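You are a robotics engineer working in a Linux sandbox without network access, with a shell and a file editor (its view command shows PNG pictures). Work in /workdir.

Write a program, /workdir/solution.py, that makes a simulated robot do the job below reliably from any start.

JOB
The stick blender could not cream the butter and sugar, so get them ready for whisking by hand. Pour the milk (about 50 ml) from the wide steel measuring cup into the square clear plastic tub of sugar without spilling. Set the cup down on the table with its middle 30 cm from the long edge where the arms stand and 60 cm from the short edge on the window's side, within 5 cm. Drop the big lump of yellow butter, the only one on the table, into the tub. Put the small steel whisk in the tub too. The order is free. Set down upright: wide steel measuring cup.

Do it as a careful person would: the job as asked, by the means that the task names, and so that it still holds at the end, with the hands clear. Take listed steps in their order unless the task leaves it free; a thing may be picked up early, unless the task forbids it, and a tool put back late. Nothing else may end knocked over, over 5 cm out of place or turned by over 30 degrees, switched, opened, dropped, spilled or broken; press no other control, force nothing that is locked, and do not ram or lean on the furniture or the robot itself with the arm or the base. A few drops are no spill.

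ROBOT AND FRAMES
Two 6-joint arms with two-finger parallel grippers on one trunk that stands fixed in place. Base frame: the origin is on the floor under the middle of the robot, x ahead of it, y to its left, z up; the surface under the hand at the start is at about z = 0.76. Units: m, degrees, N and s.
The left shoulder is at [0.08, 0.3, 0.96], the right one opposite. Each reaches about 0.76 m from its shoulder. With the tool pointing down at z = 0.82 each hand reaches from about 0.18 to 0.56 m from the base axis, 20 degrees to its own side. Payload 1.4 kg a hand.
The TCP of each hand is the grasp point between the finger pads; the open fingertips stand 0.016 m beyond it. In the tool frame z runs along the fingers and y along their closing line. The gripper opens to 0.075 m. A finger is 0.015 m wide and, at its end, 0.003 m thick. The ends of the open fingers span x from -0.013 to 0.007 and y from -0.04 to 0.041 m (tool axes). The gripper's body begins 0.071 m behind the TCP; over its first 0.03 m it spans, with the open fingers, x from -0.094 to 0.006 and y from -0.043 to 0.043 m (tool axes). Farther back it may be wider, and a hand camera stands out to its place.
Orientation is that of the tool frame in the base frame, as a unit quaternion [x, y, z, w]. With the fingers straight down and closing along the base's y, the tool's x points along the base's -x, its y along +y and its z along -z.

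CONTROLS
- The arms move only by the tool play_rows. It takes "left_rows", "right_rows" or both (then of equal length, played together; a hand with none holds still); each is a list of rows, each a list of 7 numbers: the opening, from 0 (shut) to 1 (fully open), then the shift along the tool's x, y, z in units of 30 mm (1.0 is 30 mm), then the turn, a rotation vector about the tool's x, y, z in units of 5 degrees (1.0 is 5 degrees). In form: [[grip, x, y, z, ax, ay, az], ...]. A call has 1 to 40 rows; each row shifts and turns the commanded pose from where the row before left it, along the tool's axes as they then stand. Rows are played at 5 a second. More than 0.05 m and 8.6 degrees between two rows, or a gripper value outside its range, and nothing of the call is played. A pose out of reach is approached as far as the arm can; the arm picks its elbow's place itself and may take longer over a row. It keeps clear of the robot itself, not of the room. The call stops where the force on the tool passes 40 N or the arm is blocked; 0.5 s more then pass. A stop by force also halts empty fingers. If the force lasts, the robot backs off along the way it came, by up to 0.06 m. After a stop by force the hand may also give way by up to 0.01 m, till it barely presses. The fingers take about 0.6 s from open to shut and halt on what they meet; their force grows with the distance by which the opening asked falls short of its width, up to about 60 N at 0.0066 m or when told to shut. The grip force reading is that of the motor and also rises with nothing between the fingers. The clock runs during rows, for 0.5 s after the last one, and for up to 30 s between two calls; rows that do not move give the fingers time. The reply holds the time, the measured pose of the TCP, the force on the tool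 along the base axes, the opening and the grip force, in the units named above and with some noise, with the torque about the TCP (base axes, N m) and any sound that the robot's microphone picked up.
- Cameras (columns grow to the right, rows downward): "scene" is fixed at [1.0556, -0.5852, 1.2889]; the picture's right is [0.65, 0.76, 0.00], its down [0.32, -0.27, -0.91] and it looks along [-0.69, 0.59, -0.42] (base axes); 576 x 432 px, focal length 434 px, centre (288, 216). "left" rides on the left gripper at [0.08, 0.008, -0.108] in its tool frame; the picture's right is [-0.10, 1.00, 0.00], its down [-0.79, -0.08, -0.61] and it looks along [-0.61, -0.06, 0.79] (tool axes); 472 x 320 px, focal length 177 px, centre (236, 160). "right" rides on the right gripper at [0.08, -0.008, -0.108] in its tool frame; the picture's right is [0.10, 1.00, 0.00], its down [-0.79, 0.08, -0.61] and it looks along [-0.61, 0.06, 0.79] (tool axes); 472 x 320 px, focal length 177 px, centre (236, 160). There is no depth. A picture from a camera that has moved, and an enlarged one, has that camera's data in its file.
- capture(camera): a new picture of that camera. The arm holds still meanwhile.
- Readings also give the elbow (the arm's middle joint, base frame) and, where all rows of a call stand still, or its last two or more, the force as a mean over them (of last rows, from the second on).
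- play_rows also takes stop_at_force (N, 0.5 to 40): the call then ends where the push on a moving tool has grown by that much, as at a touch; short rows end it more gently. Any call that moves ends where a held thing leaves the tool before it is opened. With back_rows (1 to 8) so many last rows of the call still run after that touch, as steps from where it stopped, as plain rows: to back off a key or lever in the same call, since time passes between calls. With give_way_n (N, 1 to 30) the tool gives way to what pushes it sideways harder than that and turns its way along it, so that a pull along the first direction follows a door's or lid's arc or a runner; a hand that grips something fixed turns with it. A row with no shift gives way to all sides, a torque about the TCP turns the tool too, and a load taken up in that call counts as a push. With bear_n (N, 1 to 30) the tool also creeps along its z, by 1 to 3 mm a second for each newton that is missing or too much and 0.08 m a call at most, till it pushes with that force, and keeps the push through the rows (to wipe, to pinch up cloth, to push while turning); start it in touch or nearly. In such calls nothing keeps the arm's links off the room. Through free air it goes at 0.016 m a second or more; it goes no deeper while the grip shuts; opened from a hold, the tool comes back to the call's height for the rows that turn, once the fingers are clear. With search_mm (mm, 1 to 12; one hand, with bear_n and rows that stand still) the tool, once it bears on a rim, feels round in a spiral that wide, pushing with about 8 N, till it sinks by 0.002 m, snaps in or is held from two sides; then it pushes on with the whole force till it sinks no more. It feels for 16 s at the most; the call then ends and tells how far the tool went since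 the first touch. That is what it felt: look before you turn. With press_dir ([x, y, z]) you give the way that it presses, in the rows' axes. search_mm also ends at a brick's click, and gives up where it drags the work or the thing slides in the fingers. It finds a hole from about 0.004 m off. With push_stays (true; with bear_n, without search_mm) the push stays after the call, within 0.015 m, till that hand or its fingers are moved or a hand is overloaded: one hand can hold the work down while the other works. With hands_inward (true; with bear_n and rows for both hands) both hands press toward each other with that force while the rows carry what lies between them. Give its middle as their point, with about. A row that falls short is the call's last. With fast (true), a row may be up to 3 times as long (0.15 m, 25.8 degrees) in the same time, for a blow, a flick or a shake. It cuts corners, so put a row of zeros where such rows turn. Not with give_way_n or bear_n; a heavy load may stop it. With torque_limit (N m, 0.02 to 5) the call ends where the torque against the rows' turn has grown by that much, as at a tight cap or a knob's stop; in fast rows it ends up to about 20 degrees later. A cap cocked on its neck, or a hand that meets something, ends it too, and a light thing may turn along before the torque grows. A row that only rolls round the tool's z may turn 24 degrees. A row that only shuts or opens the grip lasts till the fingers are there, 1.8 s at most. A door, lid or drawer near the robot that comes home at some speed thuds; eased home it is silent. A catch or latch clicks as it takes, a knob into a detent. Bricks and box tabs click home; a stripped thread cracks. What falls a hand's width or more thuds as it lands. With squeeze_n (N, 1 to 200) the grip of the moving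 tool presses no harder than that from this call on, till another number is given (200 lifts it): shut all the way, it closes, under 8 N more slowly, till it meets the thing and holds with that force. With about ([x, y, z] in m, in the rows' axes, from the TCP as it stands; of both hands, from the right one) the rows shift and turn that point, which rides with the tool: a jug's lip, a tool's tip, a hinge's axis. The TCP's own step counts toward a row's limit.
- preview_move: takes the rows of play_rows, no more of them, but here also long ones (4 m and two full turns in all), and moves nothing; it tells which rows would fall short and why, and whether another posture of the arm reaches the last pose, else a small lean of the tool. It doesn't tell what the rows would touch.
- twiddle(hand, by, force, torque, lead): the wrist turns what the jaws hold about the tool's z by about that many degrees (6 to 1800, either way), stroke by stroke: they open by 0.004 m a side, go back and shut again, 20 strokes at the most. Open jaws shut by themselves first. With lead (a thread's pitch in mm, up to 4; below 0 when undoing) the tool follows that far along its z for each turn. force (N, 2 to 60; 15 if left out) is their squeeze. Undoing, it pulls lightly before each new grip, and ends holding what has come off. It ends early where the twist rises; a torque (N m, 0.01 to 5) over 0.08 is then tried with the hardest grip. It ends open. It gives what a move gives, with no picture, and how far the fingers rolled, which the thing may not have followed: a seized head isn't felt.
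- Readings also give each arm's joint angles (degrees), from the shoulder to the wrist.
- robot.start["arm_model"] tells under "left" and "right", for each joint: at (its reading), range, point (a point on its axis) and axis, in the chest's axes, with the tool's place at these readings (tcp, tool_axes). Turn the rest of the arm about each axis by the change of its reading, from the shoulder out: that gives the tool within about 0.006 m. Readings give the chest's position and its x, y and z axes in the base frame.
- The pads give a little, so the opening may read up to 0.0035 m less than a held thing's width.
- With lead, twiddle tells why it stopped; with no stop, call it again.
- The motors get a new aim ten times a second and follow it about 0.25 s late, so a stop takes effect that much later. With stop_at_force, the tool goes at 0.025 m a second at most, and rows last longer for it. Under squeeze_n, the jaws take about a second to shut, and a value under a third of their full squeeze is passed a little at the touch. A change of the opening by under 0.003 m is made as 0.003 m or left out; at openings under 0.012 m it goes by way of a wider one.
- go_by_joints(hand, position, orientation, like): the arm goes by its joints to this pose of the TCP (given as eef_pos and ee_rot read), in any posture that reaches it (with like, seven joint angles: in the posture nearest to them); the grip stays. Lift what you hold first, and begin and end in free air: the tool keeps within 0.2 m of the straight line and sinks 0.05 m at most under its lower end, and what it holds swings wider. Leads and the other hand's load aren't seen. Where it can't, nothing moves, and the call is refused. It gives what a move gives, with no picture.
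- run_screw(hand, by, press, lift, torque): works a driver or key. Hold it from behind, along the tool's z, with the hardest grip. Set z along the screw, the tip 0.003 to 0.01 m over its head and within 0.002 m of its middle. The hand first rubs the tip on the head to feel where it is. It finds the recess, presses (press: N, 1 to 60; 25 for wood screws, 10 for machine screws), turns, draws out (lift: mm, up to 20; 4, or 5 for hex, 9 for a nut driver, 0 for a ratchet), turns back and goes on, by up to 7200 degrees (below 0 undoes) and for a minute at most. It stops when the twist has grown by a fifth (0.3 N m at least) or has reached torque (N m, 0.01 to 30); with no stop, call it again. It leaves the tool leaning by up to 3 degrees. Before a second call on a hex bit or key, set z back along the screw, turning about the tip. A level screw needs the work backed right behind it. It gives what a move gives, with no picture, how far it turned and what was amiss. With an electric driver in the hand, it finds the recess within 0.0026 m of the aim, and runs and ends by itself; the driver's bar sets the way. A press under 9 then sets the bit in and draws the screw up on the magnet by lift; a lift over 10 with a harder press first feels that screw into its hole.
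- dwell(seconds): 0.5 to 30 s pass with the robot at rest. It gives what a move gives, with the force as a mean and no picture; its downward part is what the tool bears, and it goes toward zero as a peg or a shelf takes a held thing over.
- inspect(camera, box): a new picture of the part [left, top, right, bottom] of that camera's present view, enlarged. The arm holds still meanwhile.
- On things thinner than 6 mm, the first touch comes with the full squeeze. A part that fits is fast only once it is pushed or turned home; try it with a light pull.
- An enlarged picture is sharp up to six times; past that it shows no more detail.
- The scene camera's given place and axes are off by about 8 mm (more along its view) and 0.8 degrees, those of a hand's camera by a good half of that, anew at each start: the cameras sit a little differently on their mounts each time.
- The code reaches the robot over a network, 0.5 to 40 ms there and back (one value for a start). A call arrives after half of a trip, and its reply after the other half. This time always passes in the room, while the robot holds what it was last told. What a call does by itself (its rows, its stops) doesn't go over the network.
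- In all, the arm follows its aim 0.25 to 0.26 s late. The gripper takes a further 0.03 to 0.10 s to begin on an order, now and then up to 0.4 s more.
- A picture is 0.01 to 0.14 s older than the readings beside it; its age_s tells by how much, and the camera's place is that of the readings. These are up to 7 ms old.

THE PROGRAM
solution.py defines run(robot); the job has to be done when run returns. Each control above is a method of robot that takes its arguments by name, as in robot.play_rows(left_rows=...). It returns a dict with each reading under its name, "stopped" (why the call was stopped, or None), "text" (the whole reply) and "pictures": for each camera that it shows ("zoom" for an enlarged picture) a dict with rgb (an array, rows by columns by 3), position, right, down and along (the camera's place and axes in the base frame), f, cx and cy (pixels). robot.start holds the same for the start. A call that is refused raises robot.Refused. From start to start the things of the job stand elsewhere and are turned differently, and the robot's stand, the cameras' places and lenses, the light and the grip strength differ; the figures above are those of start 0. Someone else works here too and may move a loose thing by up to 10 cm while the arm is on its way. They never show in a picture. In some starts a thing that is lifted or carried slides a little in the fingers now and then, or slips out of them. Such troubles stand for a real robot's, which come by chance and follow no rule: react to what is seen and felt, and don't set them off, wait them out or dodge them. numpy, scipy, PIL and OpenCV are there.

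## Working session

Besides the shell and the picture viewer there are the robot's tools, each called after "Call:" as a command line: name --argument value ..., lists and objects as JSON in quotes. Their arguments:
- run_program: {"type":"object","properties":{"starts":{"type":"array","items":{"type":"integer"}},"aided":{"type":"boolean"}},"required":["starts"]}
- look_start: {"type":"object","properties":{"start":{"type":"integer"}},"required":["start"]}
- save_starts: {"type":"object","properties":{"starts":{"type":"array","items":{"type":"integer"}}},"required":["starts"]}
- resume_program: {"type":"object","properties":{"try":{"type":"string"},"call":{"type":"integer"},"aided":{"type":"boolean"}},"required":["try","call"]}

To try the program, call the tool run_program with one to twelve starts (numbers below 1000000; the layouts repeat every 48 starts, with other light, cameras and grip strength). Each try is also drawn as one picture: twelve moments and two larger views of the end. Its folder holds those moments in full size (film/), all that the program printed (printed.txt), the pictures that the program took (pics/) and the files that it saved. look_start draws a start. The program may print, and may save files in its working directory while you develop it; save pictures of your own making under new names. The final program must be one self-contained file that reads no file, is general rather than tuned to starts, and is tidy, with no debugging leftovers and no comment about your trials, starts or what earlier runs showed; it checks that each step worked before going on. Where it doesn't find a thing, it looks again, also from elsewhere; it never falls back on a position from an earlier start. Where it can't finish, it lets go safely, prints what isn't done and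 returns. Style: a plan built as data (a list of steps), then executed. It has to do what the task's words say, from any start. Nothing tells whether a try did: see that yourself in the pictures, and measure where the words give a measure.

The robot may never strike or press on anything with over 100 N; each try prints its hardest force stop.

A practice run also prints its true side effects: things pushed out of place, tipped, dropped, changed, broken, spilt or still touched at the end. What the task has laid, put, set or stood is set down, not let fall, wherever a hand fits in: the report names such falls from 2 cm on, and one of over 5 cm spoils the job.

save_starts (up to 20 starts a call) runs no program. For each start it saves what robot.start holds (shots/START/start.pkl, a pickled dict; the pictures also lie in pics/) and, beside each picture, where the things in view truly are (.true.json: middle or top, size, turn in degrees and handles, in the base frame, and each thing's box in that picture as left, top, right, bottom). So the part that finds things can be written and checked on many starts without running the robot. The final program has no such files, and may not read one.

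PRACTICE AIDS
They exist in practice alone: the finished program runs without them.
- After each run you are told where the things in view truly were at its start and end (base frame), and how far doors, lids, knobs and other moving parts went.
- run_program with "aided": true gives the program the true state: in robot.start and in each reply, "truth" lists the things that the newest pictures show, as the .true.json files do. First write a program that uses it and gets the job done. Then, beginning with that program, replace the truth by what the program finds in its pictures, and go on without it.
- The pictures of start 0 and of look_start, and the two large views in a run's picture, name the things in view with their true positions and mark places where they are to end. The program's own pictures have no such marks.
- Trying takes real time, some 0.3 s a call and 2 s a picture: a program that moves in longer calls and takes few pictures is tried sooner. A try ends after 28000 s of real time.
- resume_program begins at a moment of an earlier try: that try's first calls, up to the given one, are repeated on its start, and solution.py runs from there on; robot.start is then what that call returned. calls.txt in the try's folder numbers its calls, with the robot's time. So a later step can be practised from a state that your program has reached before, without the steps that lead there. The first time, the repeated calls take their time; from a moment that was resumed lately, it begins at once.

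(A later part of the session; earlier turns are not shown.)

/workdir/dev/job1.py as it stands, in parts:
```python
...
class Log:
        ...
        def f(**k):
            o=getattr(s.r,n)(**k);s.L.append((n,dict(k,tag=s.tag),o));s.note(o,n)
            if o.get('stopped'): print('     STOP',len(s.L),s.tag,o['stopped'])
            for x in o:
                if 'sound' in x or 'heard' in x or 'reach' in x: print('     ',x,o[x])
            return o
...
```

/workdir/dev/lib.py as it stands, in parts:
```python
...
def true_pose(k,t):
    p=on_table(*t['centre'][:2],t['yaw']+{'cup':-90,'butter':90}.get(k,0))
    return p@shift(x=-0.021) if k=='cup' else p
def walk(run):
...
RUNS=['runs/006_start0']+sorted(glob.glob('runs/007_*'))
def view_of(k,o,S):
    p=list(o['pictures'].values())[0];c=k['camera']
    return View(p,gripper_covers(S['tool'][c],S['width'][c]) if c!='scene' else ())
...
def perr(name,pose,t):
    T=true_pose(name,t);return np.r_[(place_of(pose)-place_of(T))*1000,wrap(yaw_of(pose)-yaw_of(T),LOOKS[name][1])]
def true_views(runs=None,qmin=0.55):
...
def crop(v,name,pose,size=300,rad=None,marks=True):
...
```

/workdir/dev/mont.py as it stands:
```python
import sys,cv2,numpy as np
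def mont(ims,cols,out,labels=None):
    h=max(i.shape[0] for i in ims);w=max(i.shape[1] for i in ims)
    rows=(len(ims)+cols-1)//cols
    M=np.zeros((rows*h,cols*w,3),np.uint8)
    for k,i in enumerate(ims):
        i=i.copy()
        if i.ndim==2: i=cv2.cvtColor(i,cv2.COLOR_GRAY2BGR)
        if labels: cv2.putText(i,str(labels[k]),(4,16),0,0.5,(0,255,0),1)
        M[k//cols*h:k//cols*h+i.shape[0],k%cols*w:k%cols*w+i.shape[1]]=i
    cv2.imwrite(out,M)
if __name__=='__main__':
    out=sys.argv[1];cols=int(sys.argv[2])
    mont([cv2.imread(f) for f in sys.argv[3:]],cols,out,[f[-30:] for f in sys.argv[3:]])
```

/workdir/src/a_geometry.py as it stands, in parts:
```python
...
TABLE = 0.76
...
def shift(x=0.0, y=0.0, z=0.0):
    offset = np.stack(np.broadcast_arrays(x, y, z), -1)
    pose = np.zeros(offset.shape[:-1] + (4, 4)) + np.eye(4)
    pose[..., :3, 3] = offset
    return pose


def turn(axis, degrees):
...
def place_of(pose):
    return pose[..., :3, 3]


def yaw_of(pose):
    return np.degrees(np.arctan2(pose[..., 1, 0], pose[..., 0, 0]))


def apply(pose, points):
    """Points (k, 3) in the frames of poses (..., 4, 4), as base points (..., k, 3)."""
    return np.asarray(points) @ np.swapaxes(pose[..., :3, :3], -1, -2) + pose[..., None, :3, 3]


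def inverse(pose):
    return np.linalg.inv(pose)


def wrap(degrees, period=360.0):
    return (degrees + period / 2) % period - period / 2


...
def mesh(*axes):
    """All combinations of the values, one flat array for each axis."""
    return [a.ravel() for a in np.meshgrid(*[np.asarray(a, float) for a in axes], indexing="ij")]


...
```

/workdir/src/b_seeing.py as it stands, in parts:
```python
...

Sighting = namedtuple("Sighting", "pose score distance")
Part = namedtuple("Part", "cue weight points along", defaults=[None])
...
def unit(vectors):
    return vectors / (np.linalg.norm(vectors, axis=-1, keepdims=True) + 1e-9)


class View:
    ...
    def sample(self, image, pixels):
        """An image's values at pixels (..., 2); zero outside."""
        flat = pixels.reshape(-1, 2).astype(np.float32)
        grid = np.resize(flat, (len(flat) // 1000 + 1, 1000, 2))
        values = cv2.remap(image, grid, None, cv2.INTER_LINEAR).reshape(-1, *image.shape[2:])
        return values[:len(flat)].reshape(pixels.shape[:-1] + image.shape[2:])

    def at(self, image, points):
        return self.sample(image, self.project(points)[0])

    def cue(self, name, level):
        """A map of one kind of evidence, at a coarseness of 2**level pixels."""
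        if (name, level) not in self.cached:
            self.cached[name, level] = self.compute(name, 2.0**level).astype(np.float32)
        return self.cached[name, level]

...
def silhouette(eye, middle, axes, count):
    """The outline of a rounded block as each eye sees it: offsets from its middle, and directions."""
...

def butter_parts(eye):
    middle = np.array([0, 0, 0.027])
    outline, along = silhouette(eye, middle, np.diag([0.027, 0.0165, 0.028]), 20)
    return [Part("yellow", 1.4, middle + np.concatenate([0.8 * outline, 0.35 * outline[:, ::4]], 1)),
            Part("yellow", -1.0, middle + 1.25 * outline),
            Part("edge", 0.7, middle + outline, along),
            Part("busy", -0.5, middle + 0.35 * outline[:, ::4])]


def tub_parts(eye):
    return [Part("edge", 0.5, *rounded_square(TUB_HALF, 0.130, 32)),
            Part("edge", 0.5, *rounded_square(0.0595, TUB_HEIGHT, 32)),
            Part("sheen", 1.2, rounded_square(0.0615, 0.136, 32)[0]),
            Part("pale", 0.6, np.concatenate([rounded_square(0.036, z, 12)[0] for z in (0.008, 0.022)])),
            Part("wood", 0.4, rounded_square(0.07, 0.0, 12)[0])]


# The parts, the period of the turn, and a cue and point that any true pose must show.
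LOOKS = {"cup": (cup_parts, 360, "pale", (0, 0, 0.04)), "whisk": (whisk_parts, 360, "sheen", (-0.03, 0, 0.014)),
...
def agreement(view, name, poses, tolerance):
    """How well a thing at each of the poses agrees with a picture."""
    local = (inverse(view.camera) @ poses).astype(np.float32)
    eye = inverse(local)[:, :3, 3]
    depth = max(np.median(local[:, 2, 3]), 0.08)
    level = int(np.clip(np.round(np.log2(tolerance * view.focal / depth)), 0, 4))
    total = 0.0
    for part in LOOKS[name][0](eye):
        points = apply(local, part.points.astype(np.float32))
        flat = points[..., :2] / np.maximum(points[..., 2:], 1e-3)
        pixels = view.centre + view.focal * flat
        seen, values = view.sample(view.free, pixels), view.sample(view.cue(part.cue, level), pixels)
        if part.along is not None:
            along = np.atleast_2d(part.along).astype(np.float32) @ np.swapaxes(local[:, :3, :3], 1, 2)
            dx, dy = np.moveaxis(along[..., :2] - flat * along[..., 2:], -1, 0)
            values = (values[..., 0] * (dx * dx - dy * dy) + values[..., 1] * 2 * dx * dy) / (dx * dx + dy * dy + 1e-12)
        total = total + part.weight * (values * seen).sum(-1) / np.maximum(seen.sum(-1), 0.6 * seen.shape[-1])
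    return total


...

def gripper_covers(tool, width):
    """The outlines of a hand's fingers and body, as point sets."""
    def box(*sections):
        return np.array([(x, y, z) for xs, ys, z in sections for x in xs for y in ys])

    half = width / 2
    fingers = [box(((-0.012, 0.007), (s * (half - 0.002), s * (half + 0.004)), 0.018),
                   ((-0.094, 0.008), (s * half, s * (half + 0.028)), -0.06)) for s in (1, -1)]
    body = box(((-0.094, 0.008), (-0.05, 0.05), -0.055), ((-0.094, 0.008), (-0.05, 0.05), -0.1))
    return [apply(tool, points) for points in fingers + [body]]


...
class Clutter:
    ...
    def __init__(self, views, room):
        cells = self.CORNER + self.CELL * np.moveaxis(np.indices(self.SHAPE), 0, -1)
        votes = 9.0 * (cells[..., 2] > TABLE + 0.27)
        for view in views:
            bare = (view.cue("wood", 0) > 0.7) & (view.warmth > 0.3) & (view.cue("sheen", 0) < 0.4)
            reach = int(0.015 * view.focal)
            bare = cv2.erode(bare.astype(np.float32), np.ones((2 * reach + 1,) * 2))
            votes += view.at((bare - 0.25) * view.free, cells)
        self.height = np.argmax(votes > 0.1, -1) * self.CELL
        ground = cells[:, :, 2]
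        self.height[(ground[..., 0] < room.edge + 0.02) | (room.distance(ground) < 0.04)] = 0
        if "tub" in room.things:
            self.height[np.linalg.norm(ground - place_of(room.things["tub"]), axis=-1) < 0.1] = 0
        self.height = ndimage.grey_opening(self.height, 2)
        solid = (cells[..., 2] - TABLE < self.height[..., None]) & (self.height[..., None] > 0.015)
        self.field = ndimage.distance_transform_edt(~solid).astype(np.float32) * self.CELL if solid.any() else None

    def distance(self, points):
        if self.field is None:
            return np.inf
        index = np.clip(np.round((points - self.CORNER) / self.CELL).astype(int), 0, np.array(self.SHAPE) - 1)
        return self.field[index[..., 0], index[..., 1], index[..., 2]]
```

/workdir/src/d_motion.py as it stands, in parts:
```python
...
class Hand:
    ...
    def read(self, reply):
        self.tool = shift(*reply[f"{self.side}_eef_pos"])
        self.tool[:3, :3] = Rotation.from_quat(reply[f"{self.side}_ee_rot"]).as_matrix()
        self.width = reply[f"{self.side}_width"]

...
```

View /workdir/v/a.png

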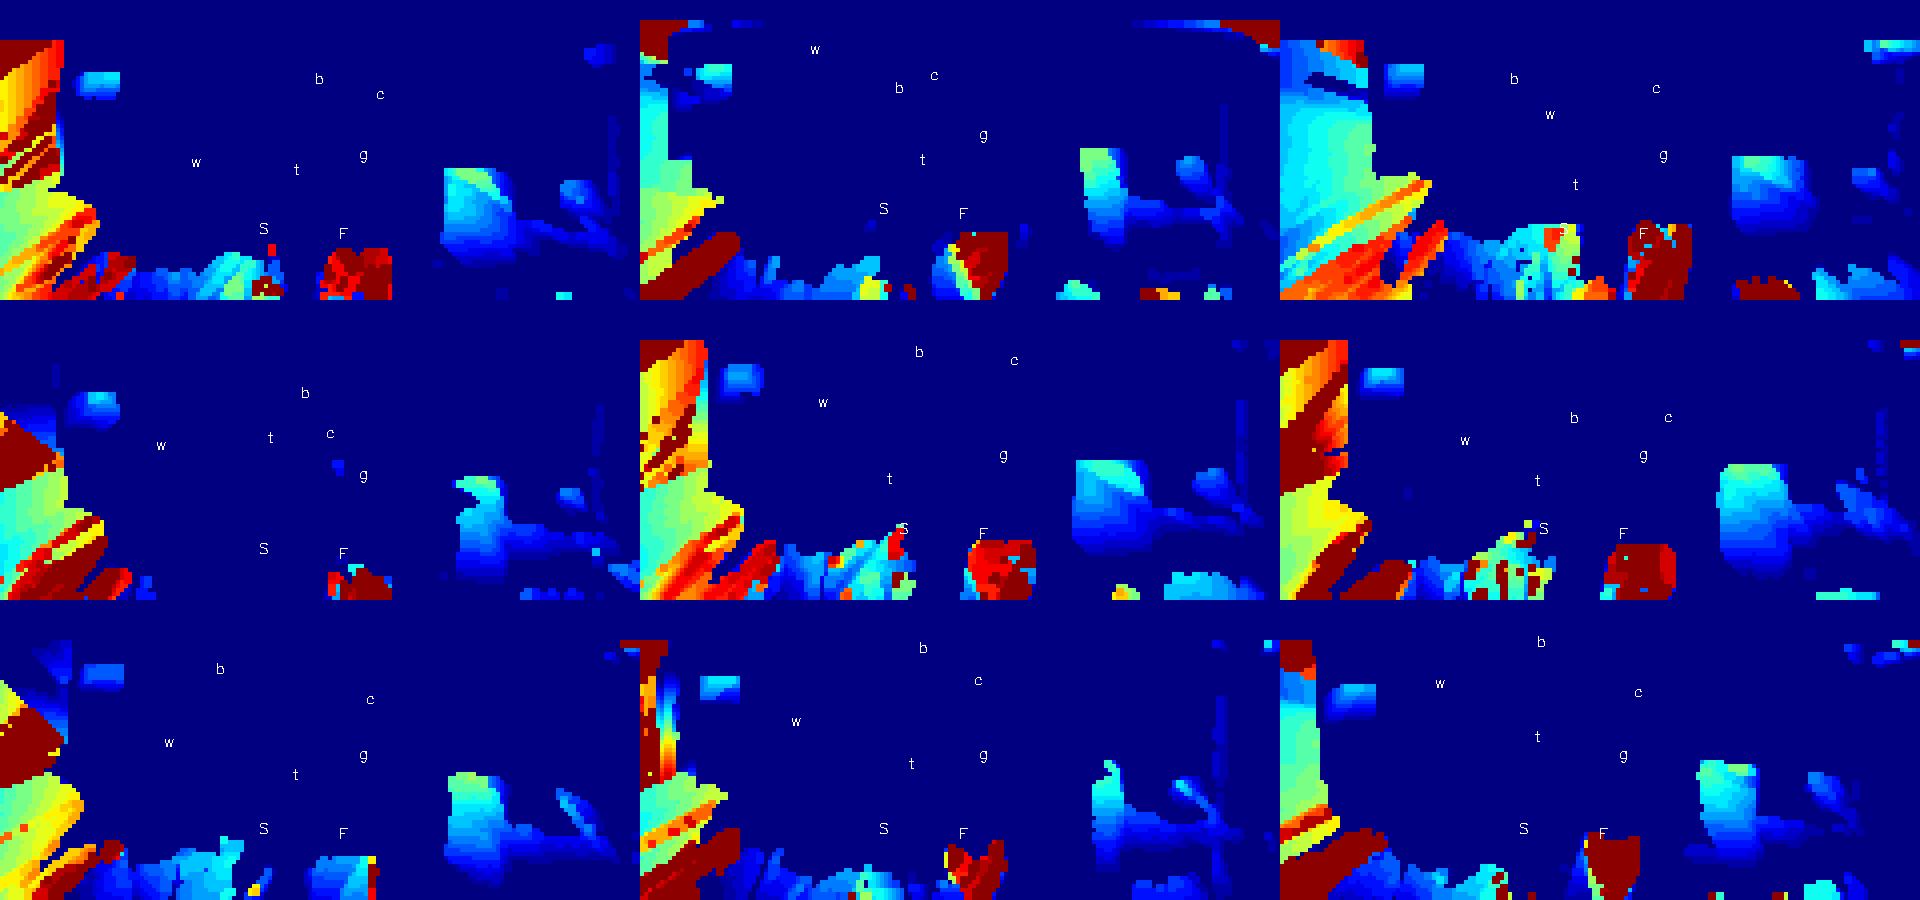

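```bash
cd /workdir; python - <<'E'
s=open('src/b_seeing.py').read()
s=s.replace('''            reach = int(0.015 * view.focal)
''','''            bare &= view.cue("slopes", 0)[..., 2] < 0.05**2
            reach = int(0.025 * view.focal)
''').replace("(bare - 0.25) * view.free","(bare - 0.3) * view.free").replace("room.distance(ground) < 0.04","room.distance(ground) < 0.05")
open('src/b_seeing.py','w').write(s)
E
python dev/t18.py >/dev/null
```

```text
(no output)
```

View /workdir/v/a.png

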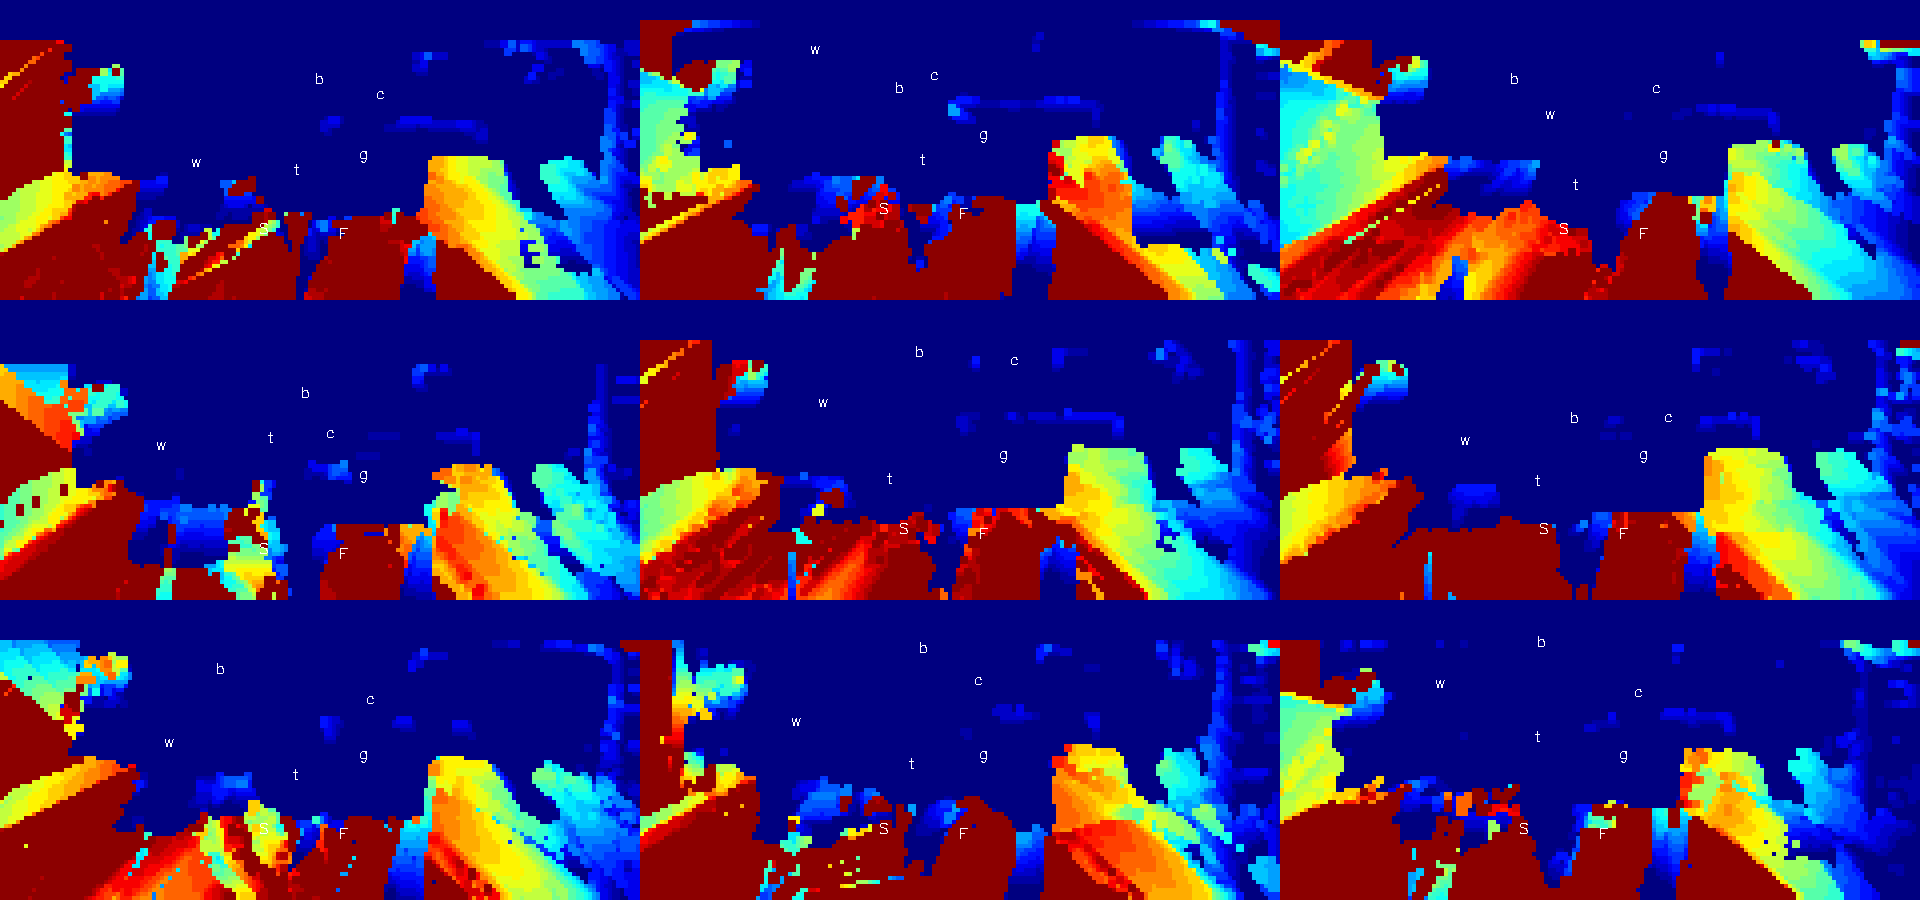

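```bash
cd /workdir; sed -i 's/\[..., 2\] < 0.05\*\*2/[..., 2] < 0.075**2/; s/reach = int(0.025 \* view.focal)/reach = int(0.013 * view.focal)/; s/(bare - 0.3) \* view.free/(bare - 0.25) * view.free/' src/b_seeing.py; python dev/t18.py >/dev/null; python -c "
import cv2;i=cv2.imread('v/a.png');cv2.imwrite('v/a.png',cv2.resize(i,None,fx=.7,fy=.7,interpolation=3))"
```

```text
(no output)
```

View /workdir/v/a.png

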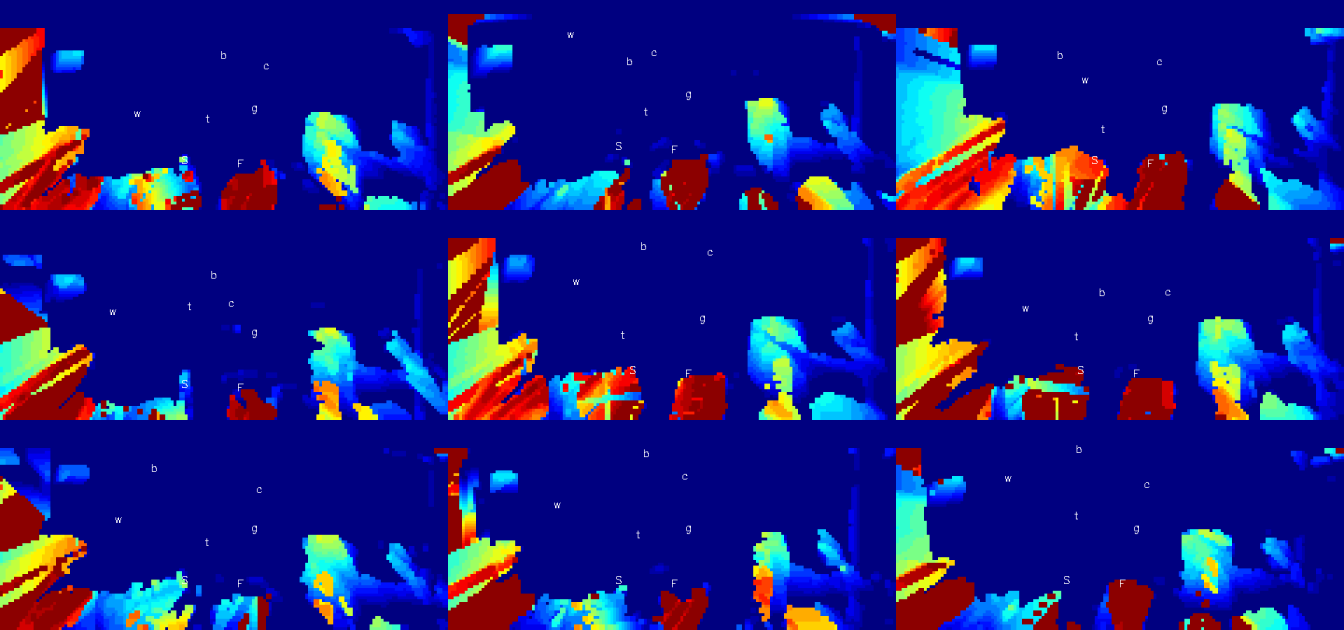

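```bash
cd /workdir
python - <<'E'
s=open('src/b_seeing.py').read()
a=s.index('def butter_parts');b=s.index('def tub_parts')
s=s[:a]+'''def butter_parts(eye, half=(0.027, 0.0165, 0.028)):
    middle = np.array([0, 0, half[2] - 0.001])
    outline, along = silhouette(eye, middle, np.diag(half), 20)
    return [Part("yellow", 1.4, middle + np.concatenate([0.8 * outline, 0.35 * outline[:, ::4]], 1)),
            Part("yellow", -1.0, middle + 1.25 * outline),
            Part("edge", 0.7, middle + outline, along),
            Part("busy", -0.5, middle + 0.35 * outline[:, ::4])]


def lying_butter_parts(eye):
    return butter_parts(eye, (0.028, 0.027, 0.017))


'''+s[b:]
a=s.index('# The parts, the period');b=s.index('def gripper_covers')
s=s[:a]+'''# Parts, the period of the turn, a cue that shows at an anchor point, and the least score that counts.
Look = namedtuple("Look", "parts period cue anchor least")
LOOKS = {
    "tub": Look(tub_parts, 90, "pale", (0, 0, 0.02), 0.6),
    "butter": Look(butter_parts, 180, "yellow", (0, 0, 0.027), 0.6),
    "lying butter": Look(lying_butter_parts, 90, "yellow", (0, 0, 0.017), 0.6),
    "cup": Look(cup_parts, 360, "pale", (0, 0, 0.04), 0.6),
    "whisk": Look(whisk_parts, 360, "sheen", (-0.03, 0, 0.014), 0.6),
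}


def agreement(view, look, poses, tolerance):
    """How well a thing at each of the poses agrees with a picture, from 0 to about 1."""
    local = (inverse(view.camera) @ poses).astype(np.float32)
    eye = inverse(local)[:, :3, 3]
    depth = max(np.median(local[:, 2, 3]), 0.08)
    level = int(np.clip(np.round(np.log2(tolerance * view.focal / depth)), 0, 4))
    total = shown = whole = 0.0
    for part in look.parts(eye):
        points = apply(local, part.points.astype(np.float32))
        flat = points[..., :2] / np.maximum(points[..., 2:], 1e-3)
        pixels = view.centre + view.focal * flat
        seen, values = view.sample(view.free, pixels), view.sample(view.cue(part.cue, level), pixels)
        if part.along is not None:
            along = np.atleast_2d(part.along).astype(np.float32) @ np.swapaxes(local[:, :3, :3], 1, 2)
            dx, dy = np.moveaxis(along[..., :2] - flat * along[..., 2:], -1, 0)
            values = (values[..., 0] * (dx * dx - dy * dy) + values[..., 1] * 2 * dx * dy) / (dx * dx + dy * dy + 1e-12)
        total = total + part.weight * (values * seen).mean(-1)
        shown, whole = shown + max(part.weight, 0) * seen.mean(-1), whole + max(part.weight, 0)
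    return total / np.maximum(0.85 * shown + 0.15 * whole, 0.6 * whole)


def refine(view, look, pose, rng):
    """The best pose near a given one. It may slide along the line of sight, as the camera's aim is not exact."""
    ray = apply(pose, [look.anchor])[0] - view.eye
    slack = 0.006 + 0.035 * np.hypot(*ray[:2])
    axes = np.vstack([np.linalg.svd(ray[None])[2][1:], unit(ray)])
    mean, scatter = np.zeros(4), np.diag([0.005, 0.005, 0.04 * np.linalg.norm(ray), 5.0]) ** 2
    for tolerance in np.geomspace(0.005, 0.0012, 10):
        trials = np.vstack([mean, rng.multivariate_normal(mean, scatter, 160)])
        poses = shift(*(trials[:, :3] @ axes).T) @ pose @ turn("z", trials[:, 3])
        scores = agreement(view, look, poses, tolerance) - 0.01 * ((poses[:, 2, 3] - TABLE) / slack) ** 2
        best = np.argsort(-scores)[:16]
        scatter = 0.4 * scatter + 0.6 * np.cov(trials[best].T)
        mean = trials[best[:6]].mean(0)
    return Sighting(poses[best[0]], scores[best[0]], np.linalg.norm(ray), look)


def search(view, look, around, radius, swing=180, count=4):
    """Fits of a thing within a radius and a swing of a pose, best first."""
    dx, dy = mesh(*[np.arange(-int(radius / 0.007), int(radius / 0.007) + 1) * 0.007] * 2)
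    anchors = apply(around, [look.anchor])[0] + np.c_[dx, dy, 0 * dx][np.hypot(dx, dy) <= radius]
    if radius > 0.06:
        anchors = anchors[(view.at(view.cue(look.cue, 1) * view.free, anchors) > 0.3) & within_reach(anchors)]
    if not len(anchors):
        return []
    swing = min(swing, look.period / 2)
    k, yaw = mesh(np.arange(len(anchors)), yaw_of(around) + np.arange(-swing, swing + 1, 10))
    poses = shift(*anchors[k.astype(int)].T) @ turn("z", yaw) @ shift(*-np.array(look.anchor))
    scores = np.concatenate([agreement(view, look, some, 0.005) for some in np.array_split(poses, len(poses) // 3000 + 1)])
    rng, fits = np.random.default_rng(0), []
    while len(fits) < count and scores.max() > 0:
        best = poses[np.argmax(scores)]
        fits.append(refine(view, look, best, rng))
        same = np.linalg.norm(place_of(poses) - place_of(best), axis=-1) < min(0.025, radius / 2)
        scores[same & (np.abs(wrap(yaw_of(poses) - yaw_of(best), look.period)) < look.period / 9)] = 0
    return sorted(fits, key=lambda fit: -fit.score)


def within_reach(points):
    return (points[..., 0] > 0.18) & (np.hypot(points[..., 0], np.abs(points[..., 1]) - 0.2) < 0.8) & (np.abs(points[..., 1]) < 0.58)


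'''+s[b:]
s=s.replace('"pose score distance")','"pose score distance look")')
open('src/b_seeing.py','w').write(s)
s=open('dev/lib.py').read();s=s.replace("LOOKS[name][0]","LOOKS[name].parts").replace("LOOKS[name][1]","LOOKS[name].period");open('dev/lib.py','w').write(s)
E
cat > dev/t19.py <<'E'
from lib import *
R={};ims=[];lab=[]
for run in RUNS:
    for i,n,k,o,S in walk(run):
        if n not in('capture','inspect'): continue
        w=k['tag'].split()+[''];c=k['camera']
        if c=='scene': name='tub';key=f'scene {n} {w[0]}'
        elif w[0] in('look','near','left') : name=w[1];key=f'{k["tag"]} {n}'
        elif w[0] in('stage','above') and w[1]!='whisk': name='tub';key=k['tag']
        else: continue
        if not re.search(sys.argv[1],key): continue
        v=view_of(k,o,S);T=true_pose(name,S['T'][name]);L=LOOKS[name]
        F=search(v,L,T,0.03,20,3)
        if not F: R.setdefault(key,[]).append('-');continue
        e=perr(name,F[0].pose,S['T'][name])
        fp=max([f.score for d in [(.07,0),(-.07,0),(0,.07),(0,-.07)] for f in search(v,L,shift(*d)@T,0.02,10,1) if np.linalg.norm(place_of(f.pose)-place_of(F[0].pose))>0.025]+[0])
        R.setdefault(key,[]).append(f'{F[0].score*100:.0f}/{fp*100:.0f}({np.linalg.norm(e[:3]):.0f},{e[3]:.0f})')
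        if F[0].score<float(sys.argv[2]): ims.append(crop(v,name,F[0].pose));lab.append(f'{run[-1]}.{i} {key} {F[0].score:.2f}')
for k in sorted(R): print(k,*R[k])
if ims: mont(ims[:24],6,'v/a.png',lab)
E
time python dev/t19.py "look|near|left" 0.68
```

```text
left cup capture 71/30(4,0) 53/44(11,-0) 87/16(17,-4) 53/36(34,1) 87/18(5,-3) 63/52(12,1) 90/28(3,1) 67/37(5,-1) 65/20(9,1) 59/44(3,2) 55/50(16,4) 68/19(16,14) 59/47(7,3) 79/15(12,-3) 56/25(28,4) 78/28(8,-7) 54/47(29,5)
left whisk capture 82/21(10,-1) 78/66(12,-6)
look butter capture 68/7(2,-11) 95/17(10,-1) 55/7(12,-8) 91/10(17,12) 96/3(9,8) 88/8(14,-14) 61/7(4,-16) 97/6(22,6) 89/12(21,-13) 87/13(23,3)
look butter inspect 70/8(4,-11) 101/3(10,2) 61/6(12,-9) 93/9(17,11) 94/9(9,8) 83/69(17,-9) 69/29(7,-14) 102/15(23,5) 88/12(19,-11) 88/12(14,11)
look cup capture 77/12(15,-1) 59/29(13,3) 86/14(17,-3) 63/20(10,-4) 97/17(6,-3) 69/42(12,2) 91/12(3,-1) 74/25(4,-3) 82/17(5,-2) 65/20(6,1) 68/59(16,3) 90/14(13,-6) 61/43(10,4) 93/17(10,-3) 72/31(30,4) 97/16(9,-4) 59/45(20,-3)
look cup inspect 77/16(13,-0) 65/38(13,2) 92/23(17,1) 55/47(10,-5) 99/20(4,-4) 73/44(10,4) 96/43(2,-1) 76/62(3,-3) 88/25(5,-2) 68/22(4,-1) 65/42(17,5) 97/22(14,-8) 66/54(12,5) 94/15(6,-1) 65/53(33,3) 100/18(8,-2) 56/37(17,-2)
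look whisk capture 67/60(2,0) 78/72(15,4) 83/80(4,2) 81/73(6,-0) 80/70(18,2) 79/39(17,-2) 82/73(4,-1) 81/73(12,-1) 78/75(21,3) 80/24(19,-3) 80/73(13,-6) 65/57(6,2)
look whisk inspect 78/69(3,1) 81/22(11,5) 84/79(9,2) 81/71(6,-4) 78/72(17,3) 82/39(19,-3) 84/80(12,-4) 85/70(8,-2) 77/64(19,3) 90/70(17,-6) 83/28(21,-5) 67/56(14,4)
near butter capture 42/8(7,-10) 98/9(14,4) 41/13(17,-7) 79/8(10,-18) 88/2(5,3) 74/61(16,-12) 72/12(8,-3) 80/5(10,5) 65/63(10,-8) 72/19(26,7)
near cup capture 71/27(9,-4) 58/52(20,-22) 97/23(13,-0) 54/54(48,18) 92/24(4,-4) 66/40(5,3) 91/48(3,0) 70/52(7,2) 67/30(6,-2) 56/46(21,-20) 55/43(15,1) 92/30(9,-7) 60/43(14,-18) 77/7(13,-4) 57/52(24,5) 92/29(9,-3) 59/54(22,-3)
near whisk capture 61/55(10,-0) 64/59(4,5) 69/55(16,2) 77/55(11,-2) 58/49(27,4) 77/29(8,1) 84/65(8,-1) 77/70(3,1) 62/57(42,9) 87/64(7,-6) 74/55(14,-5) 60/46(30,1)
real	0m25.532s
user	0m25.597s
sys	0m0.124s
```

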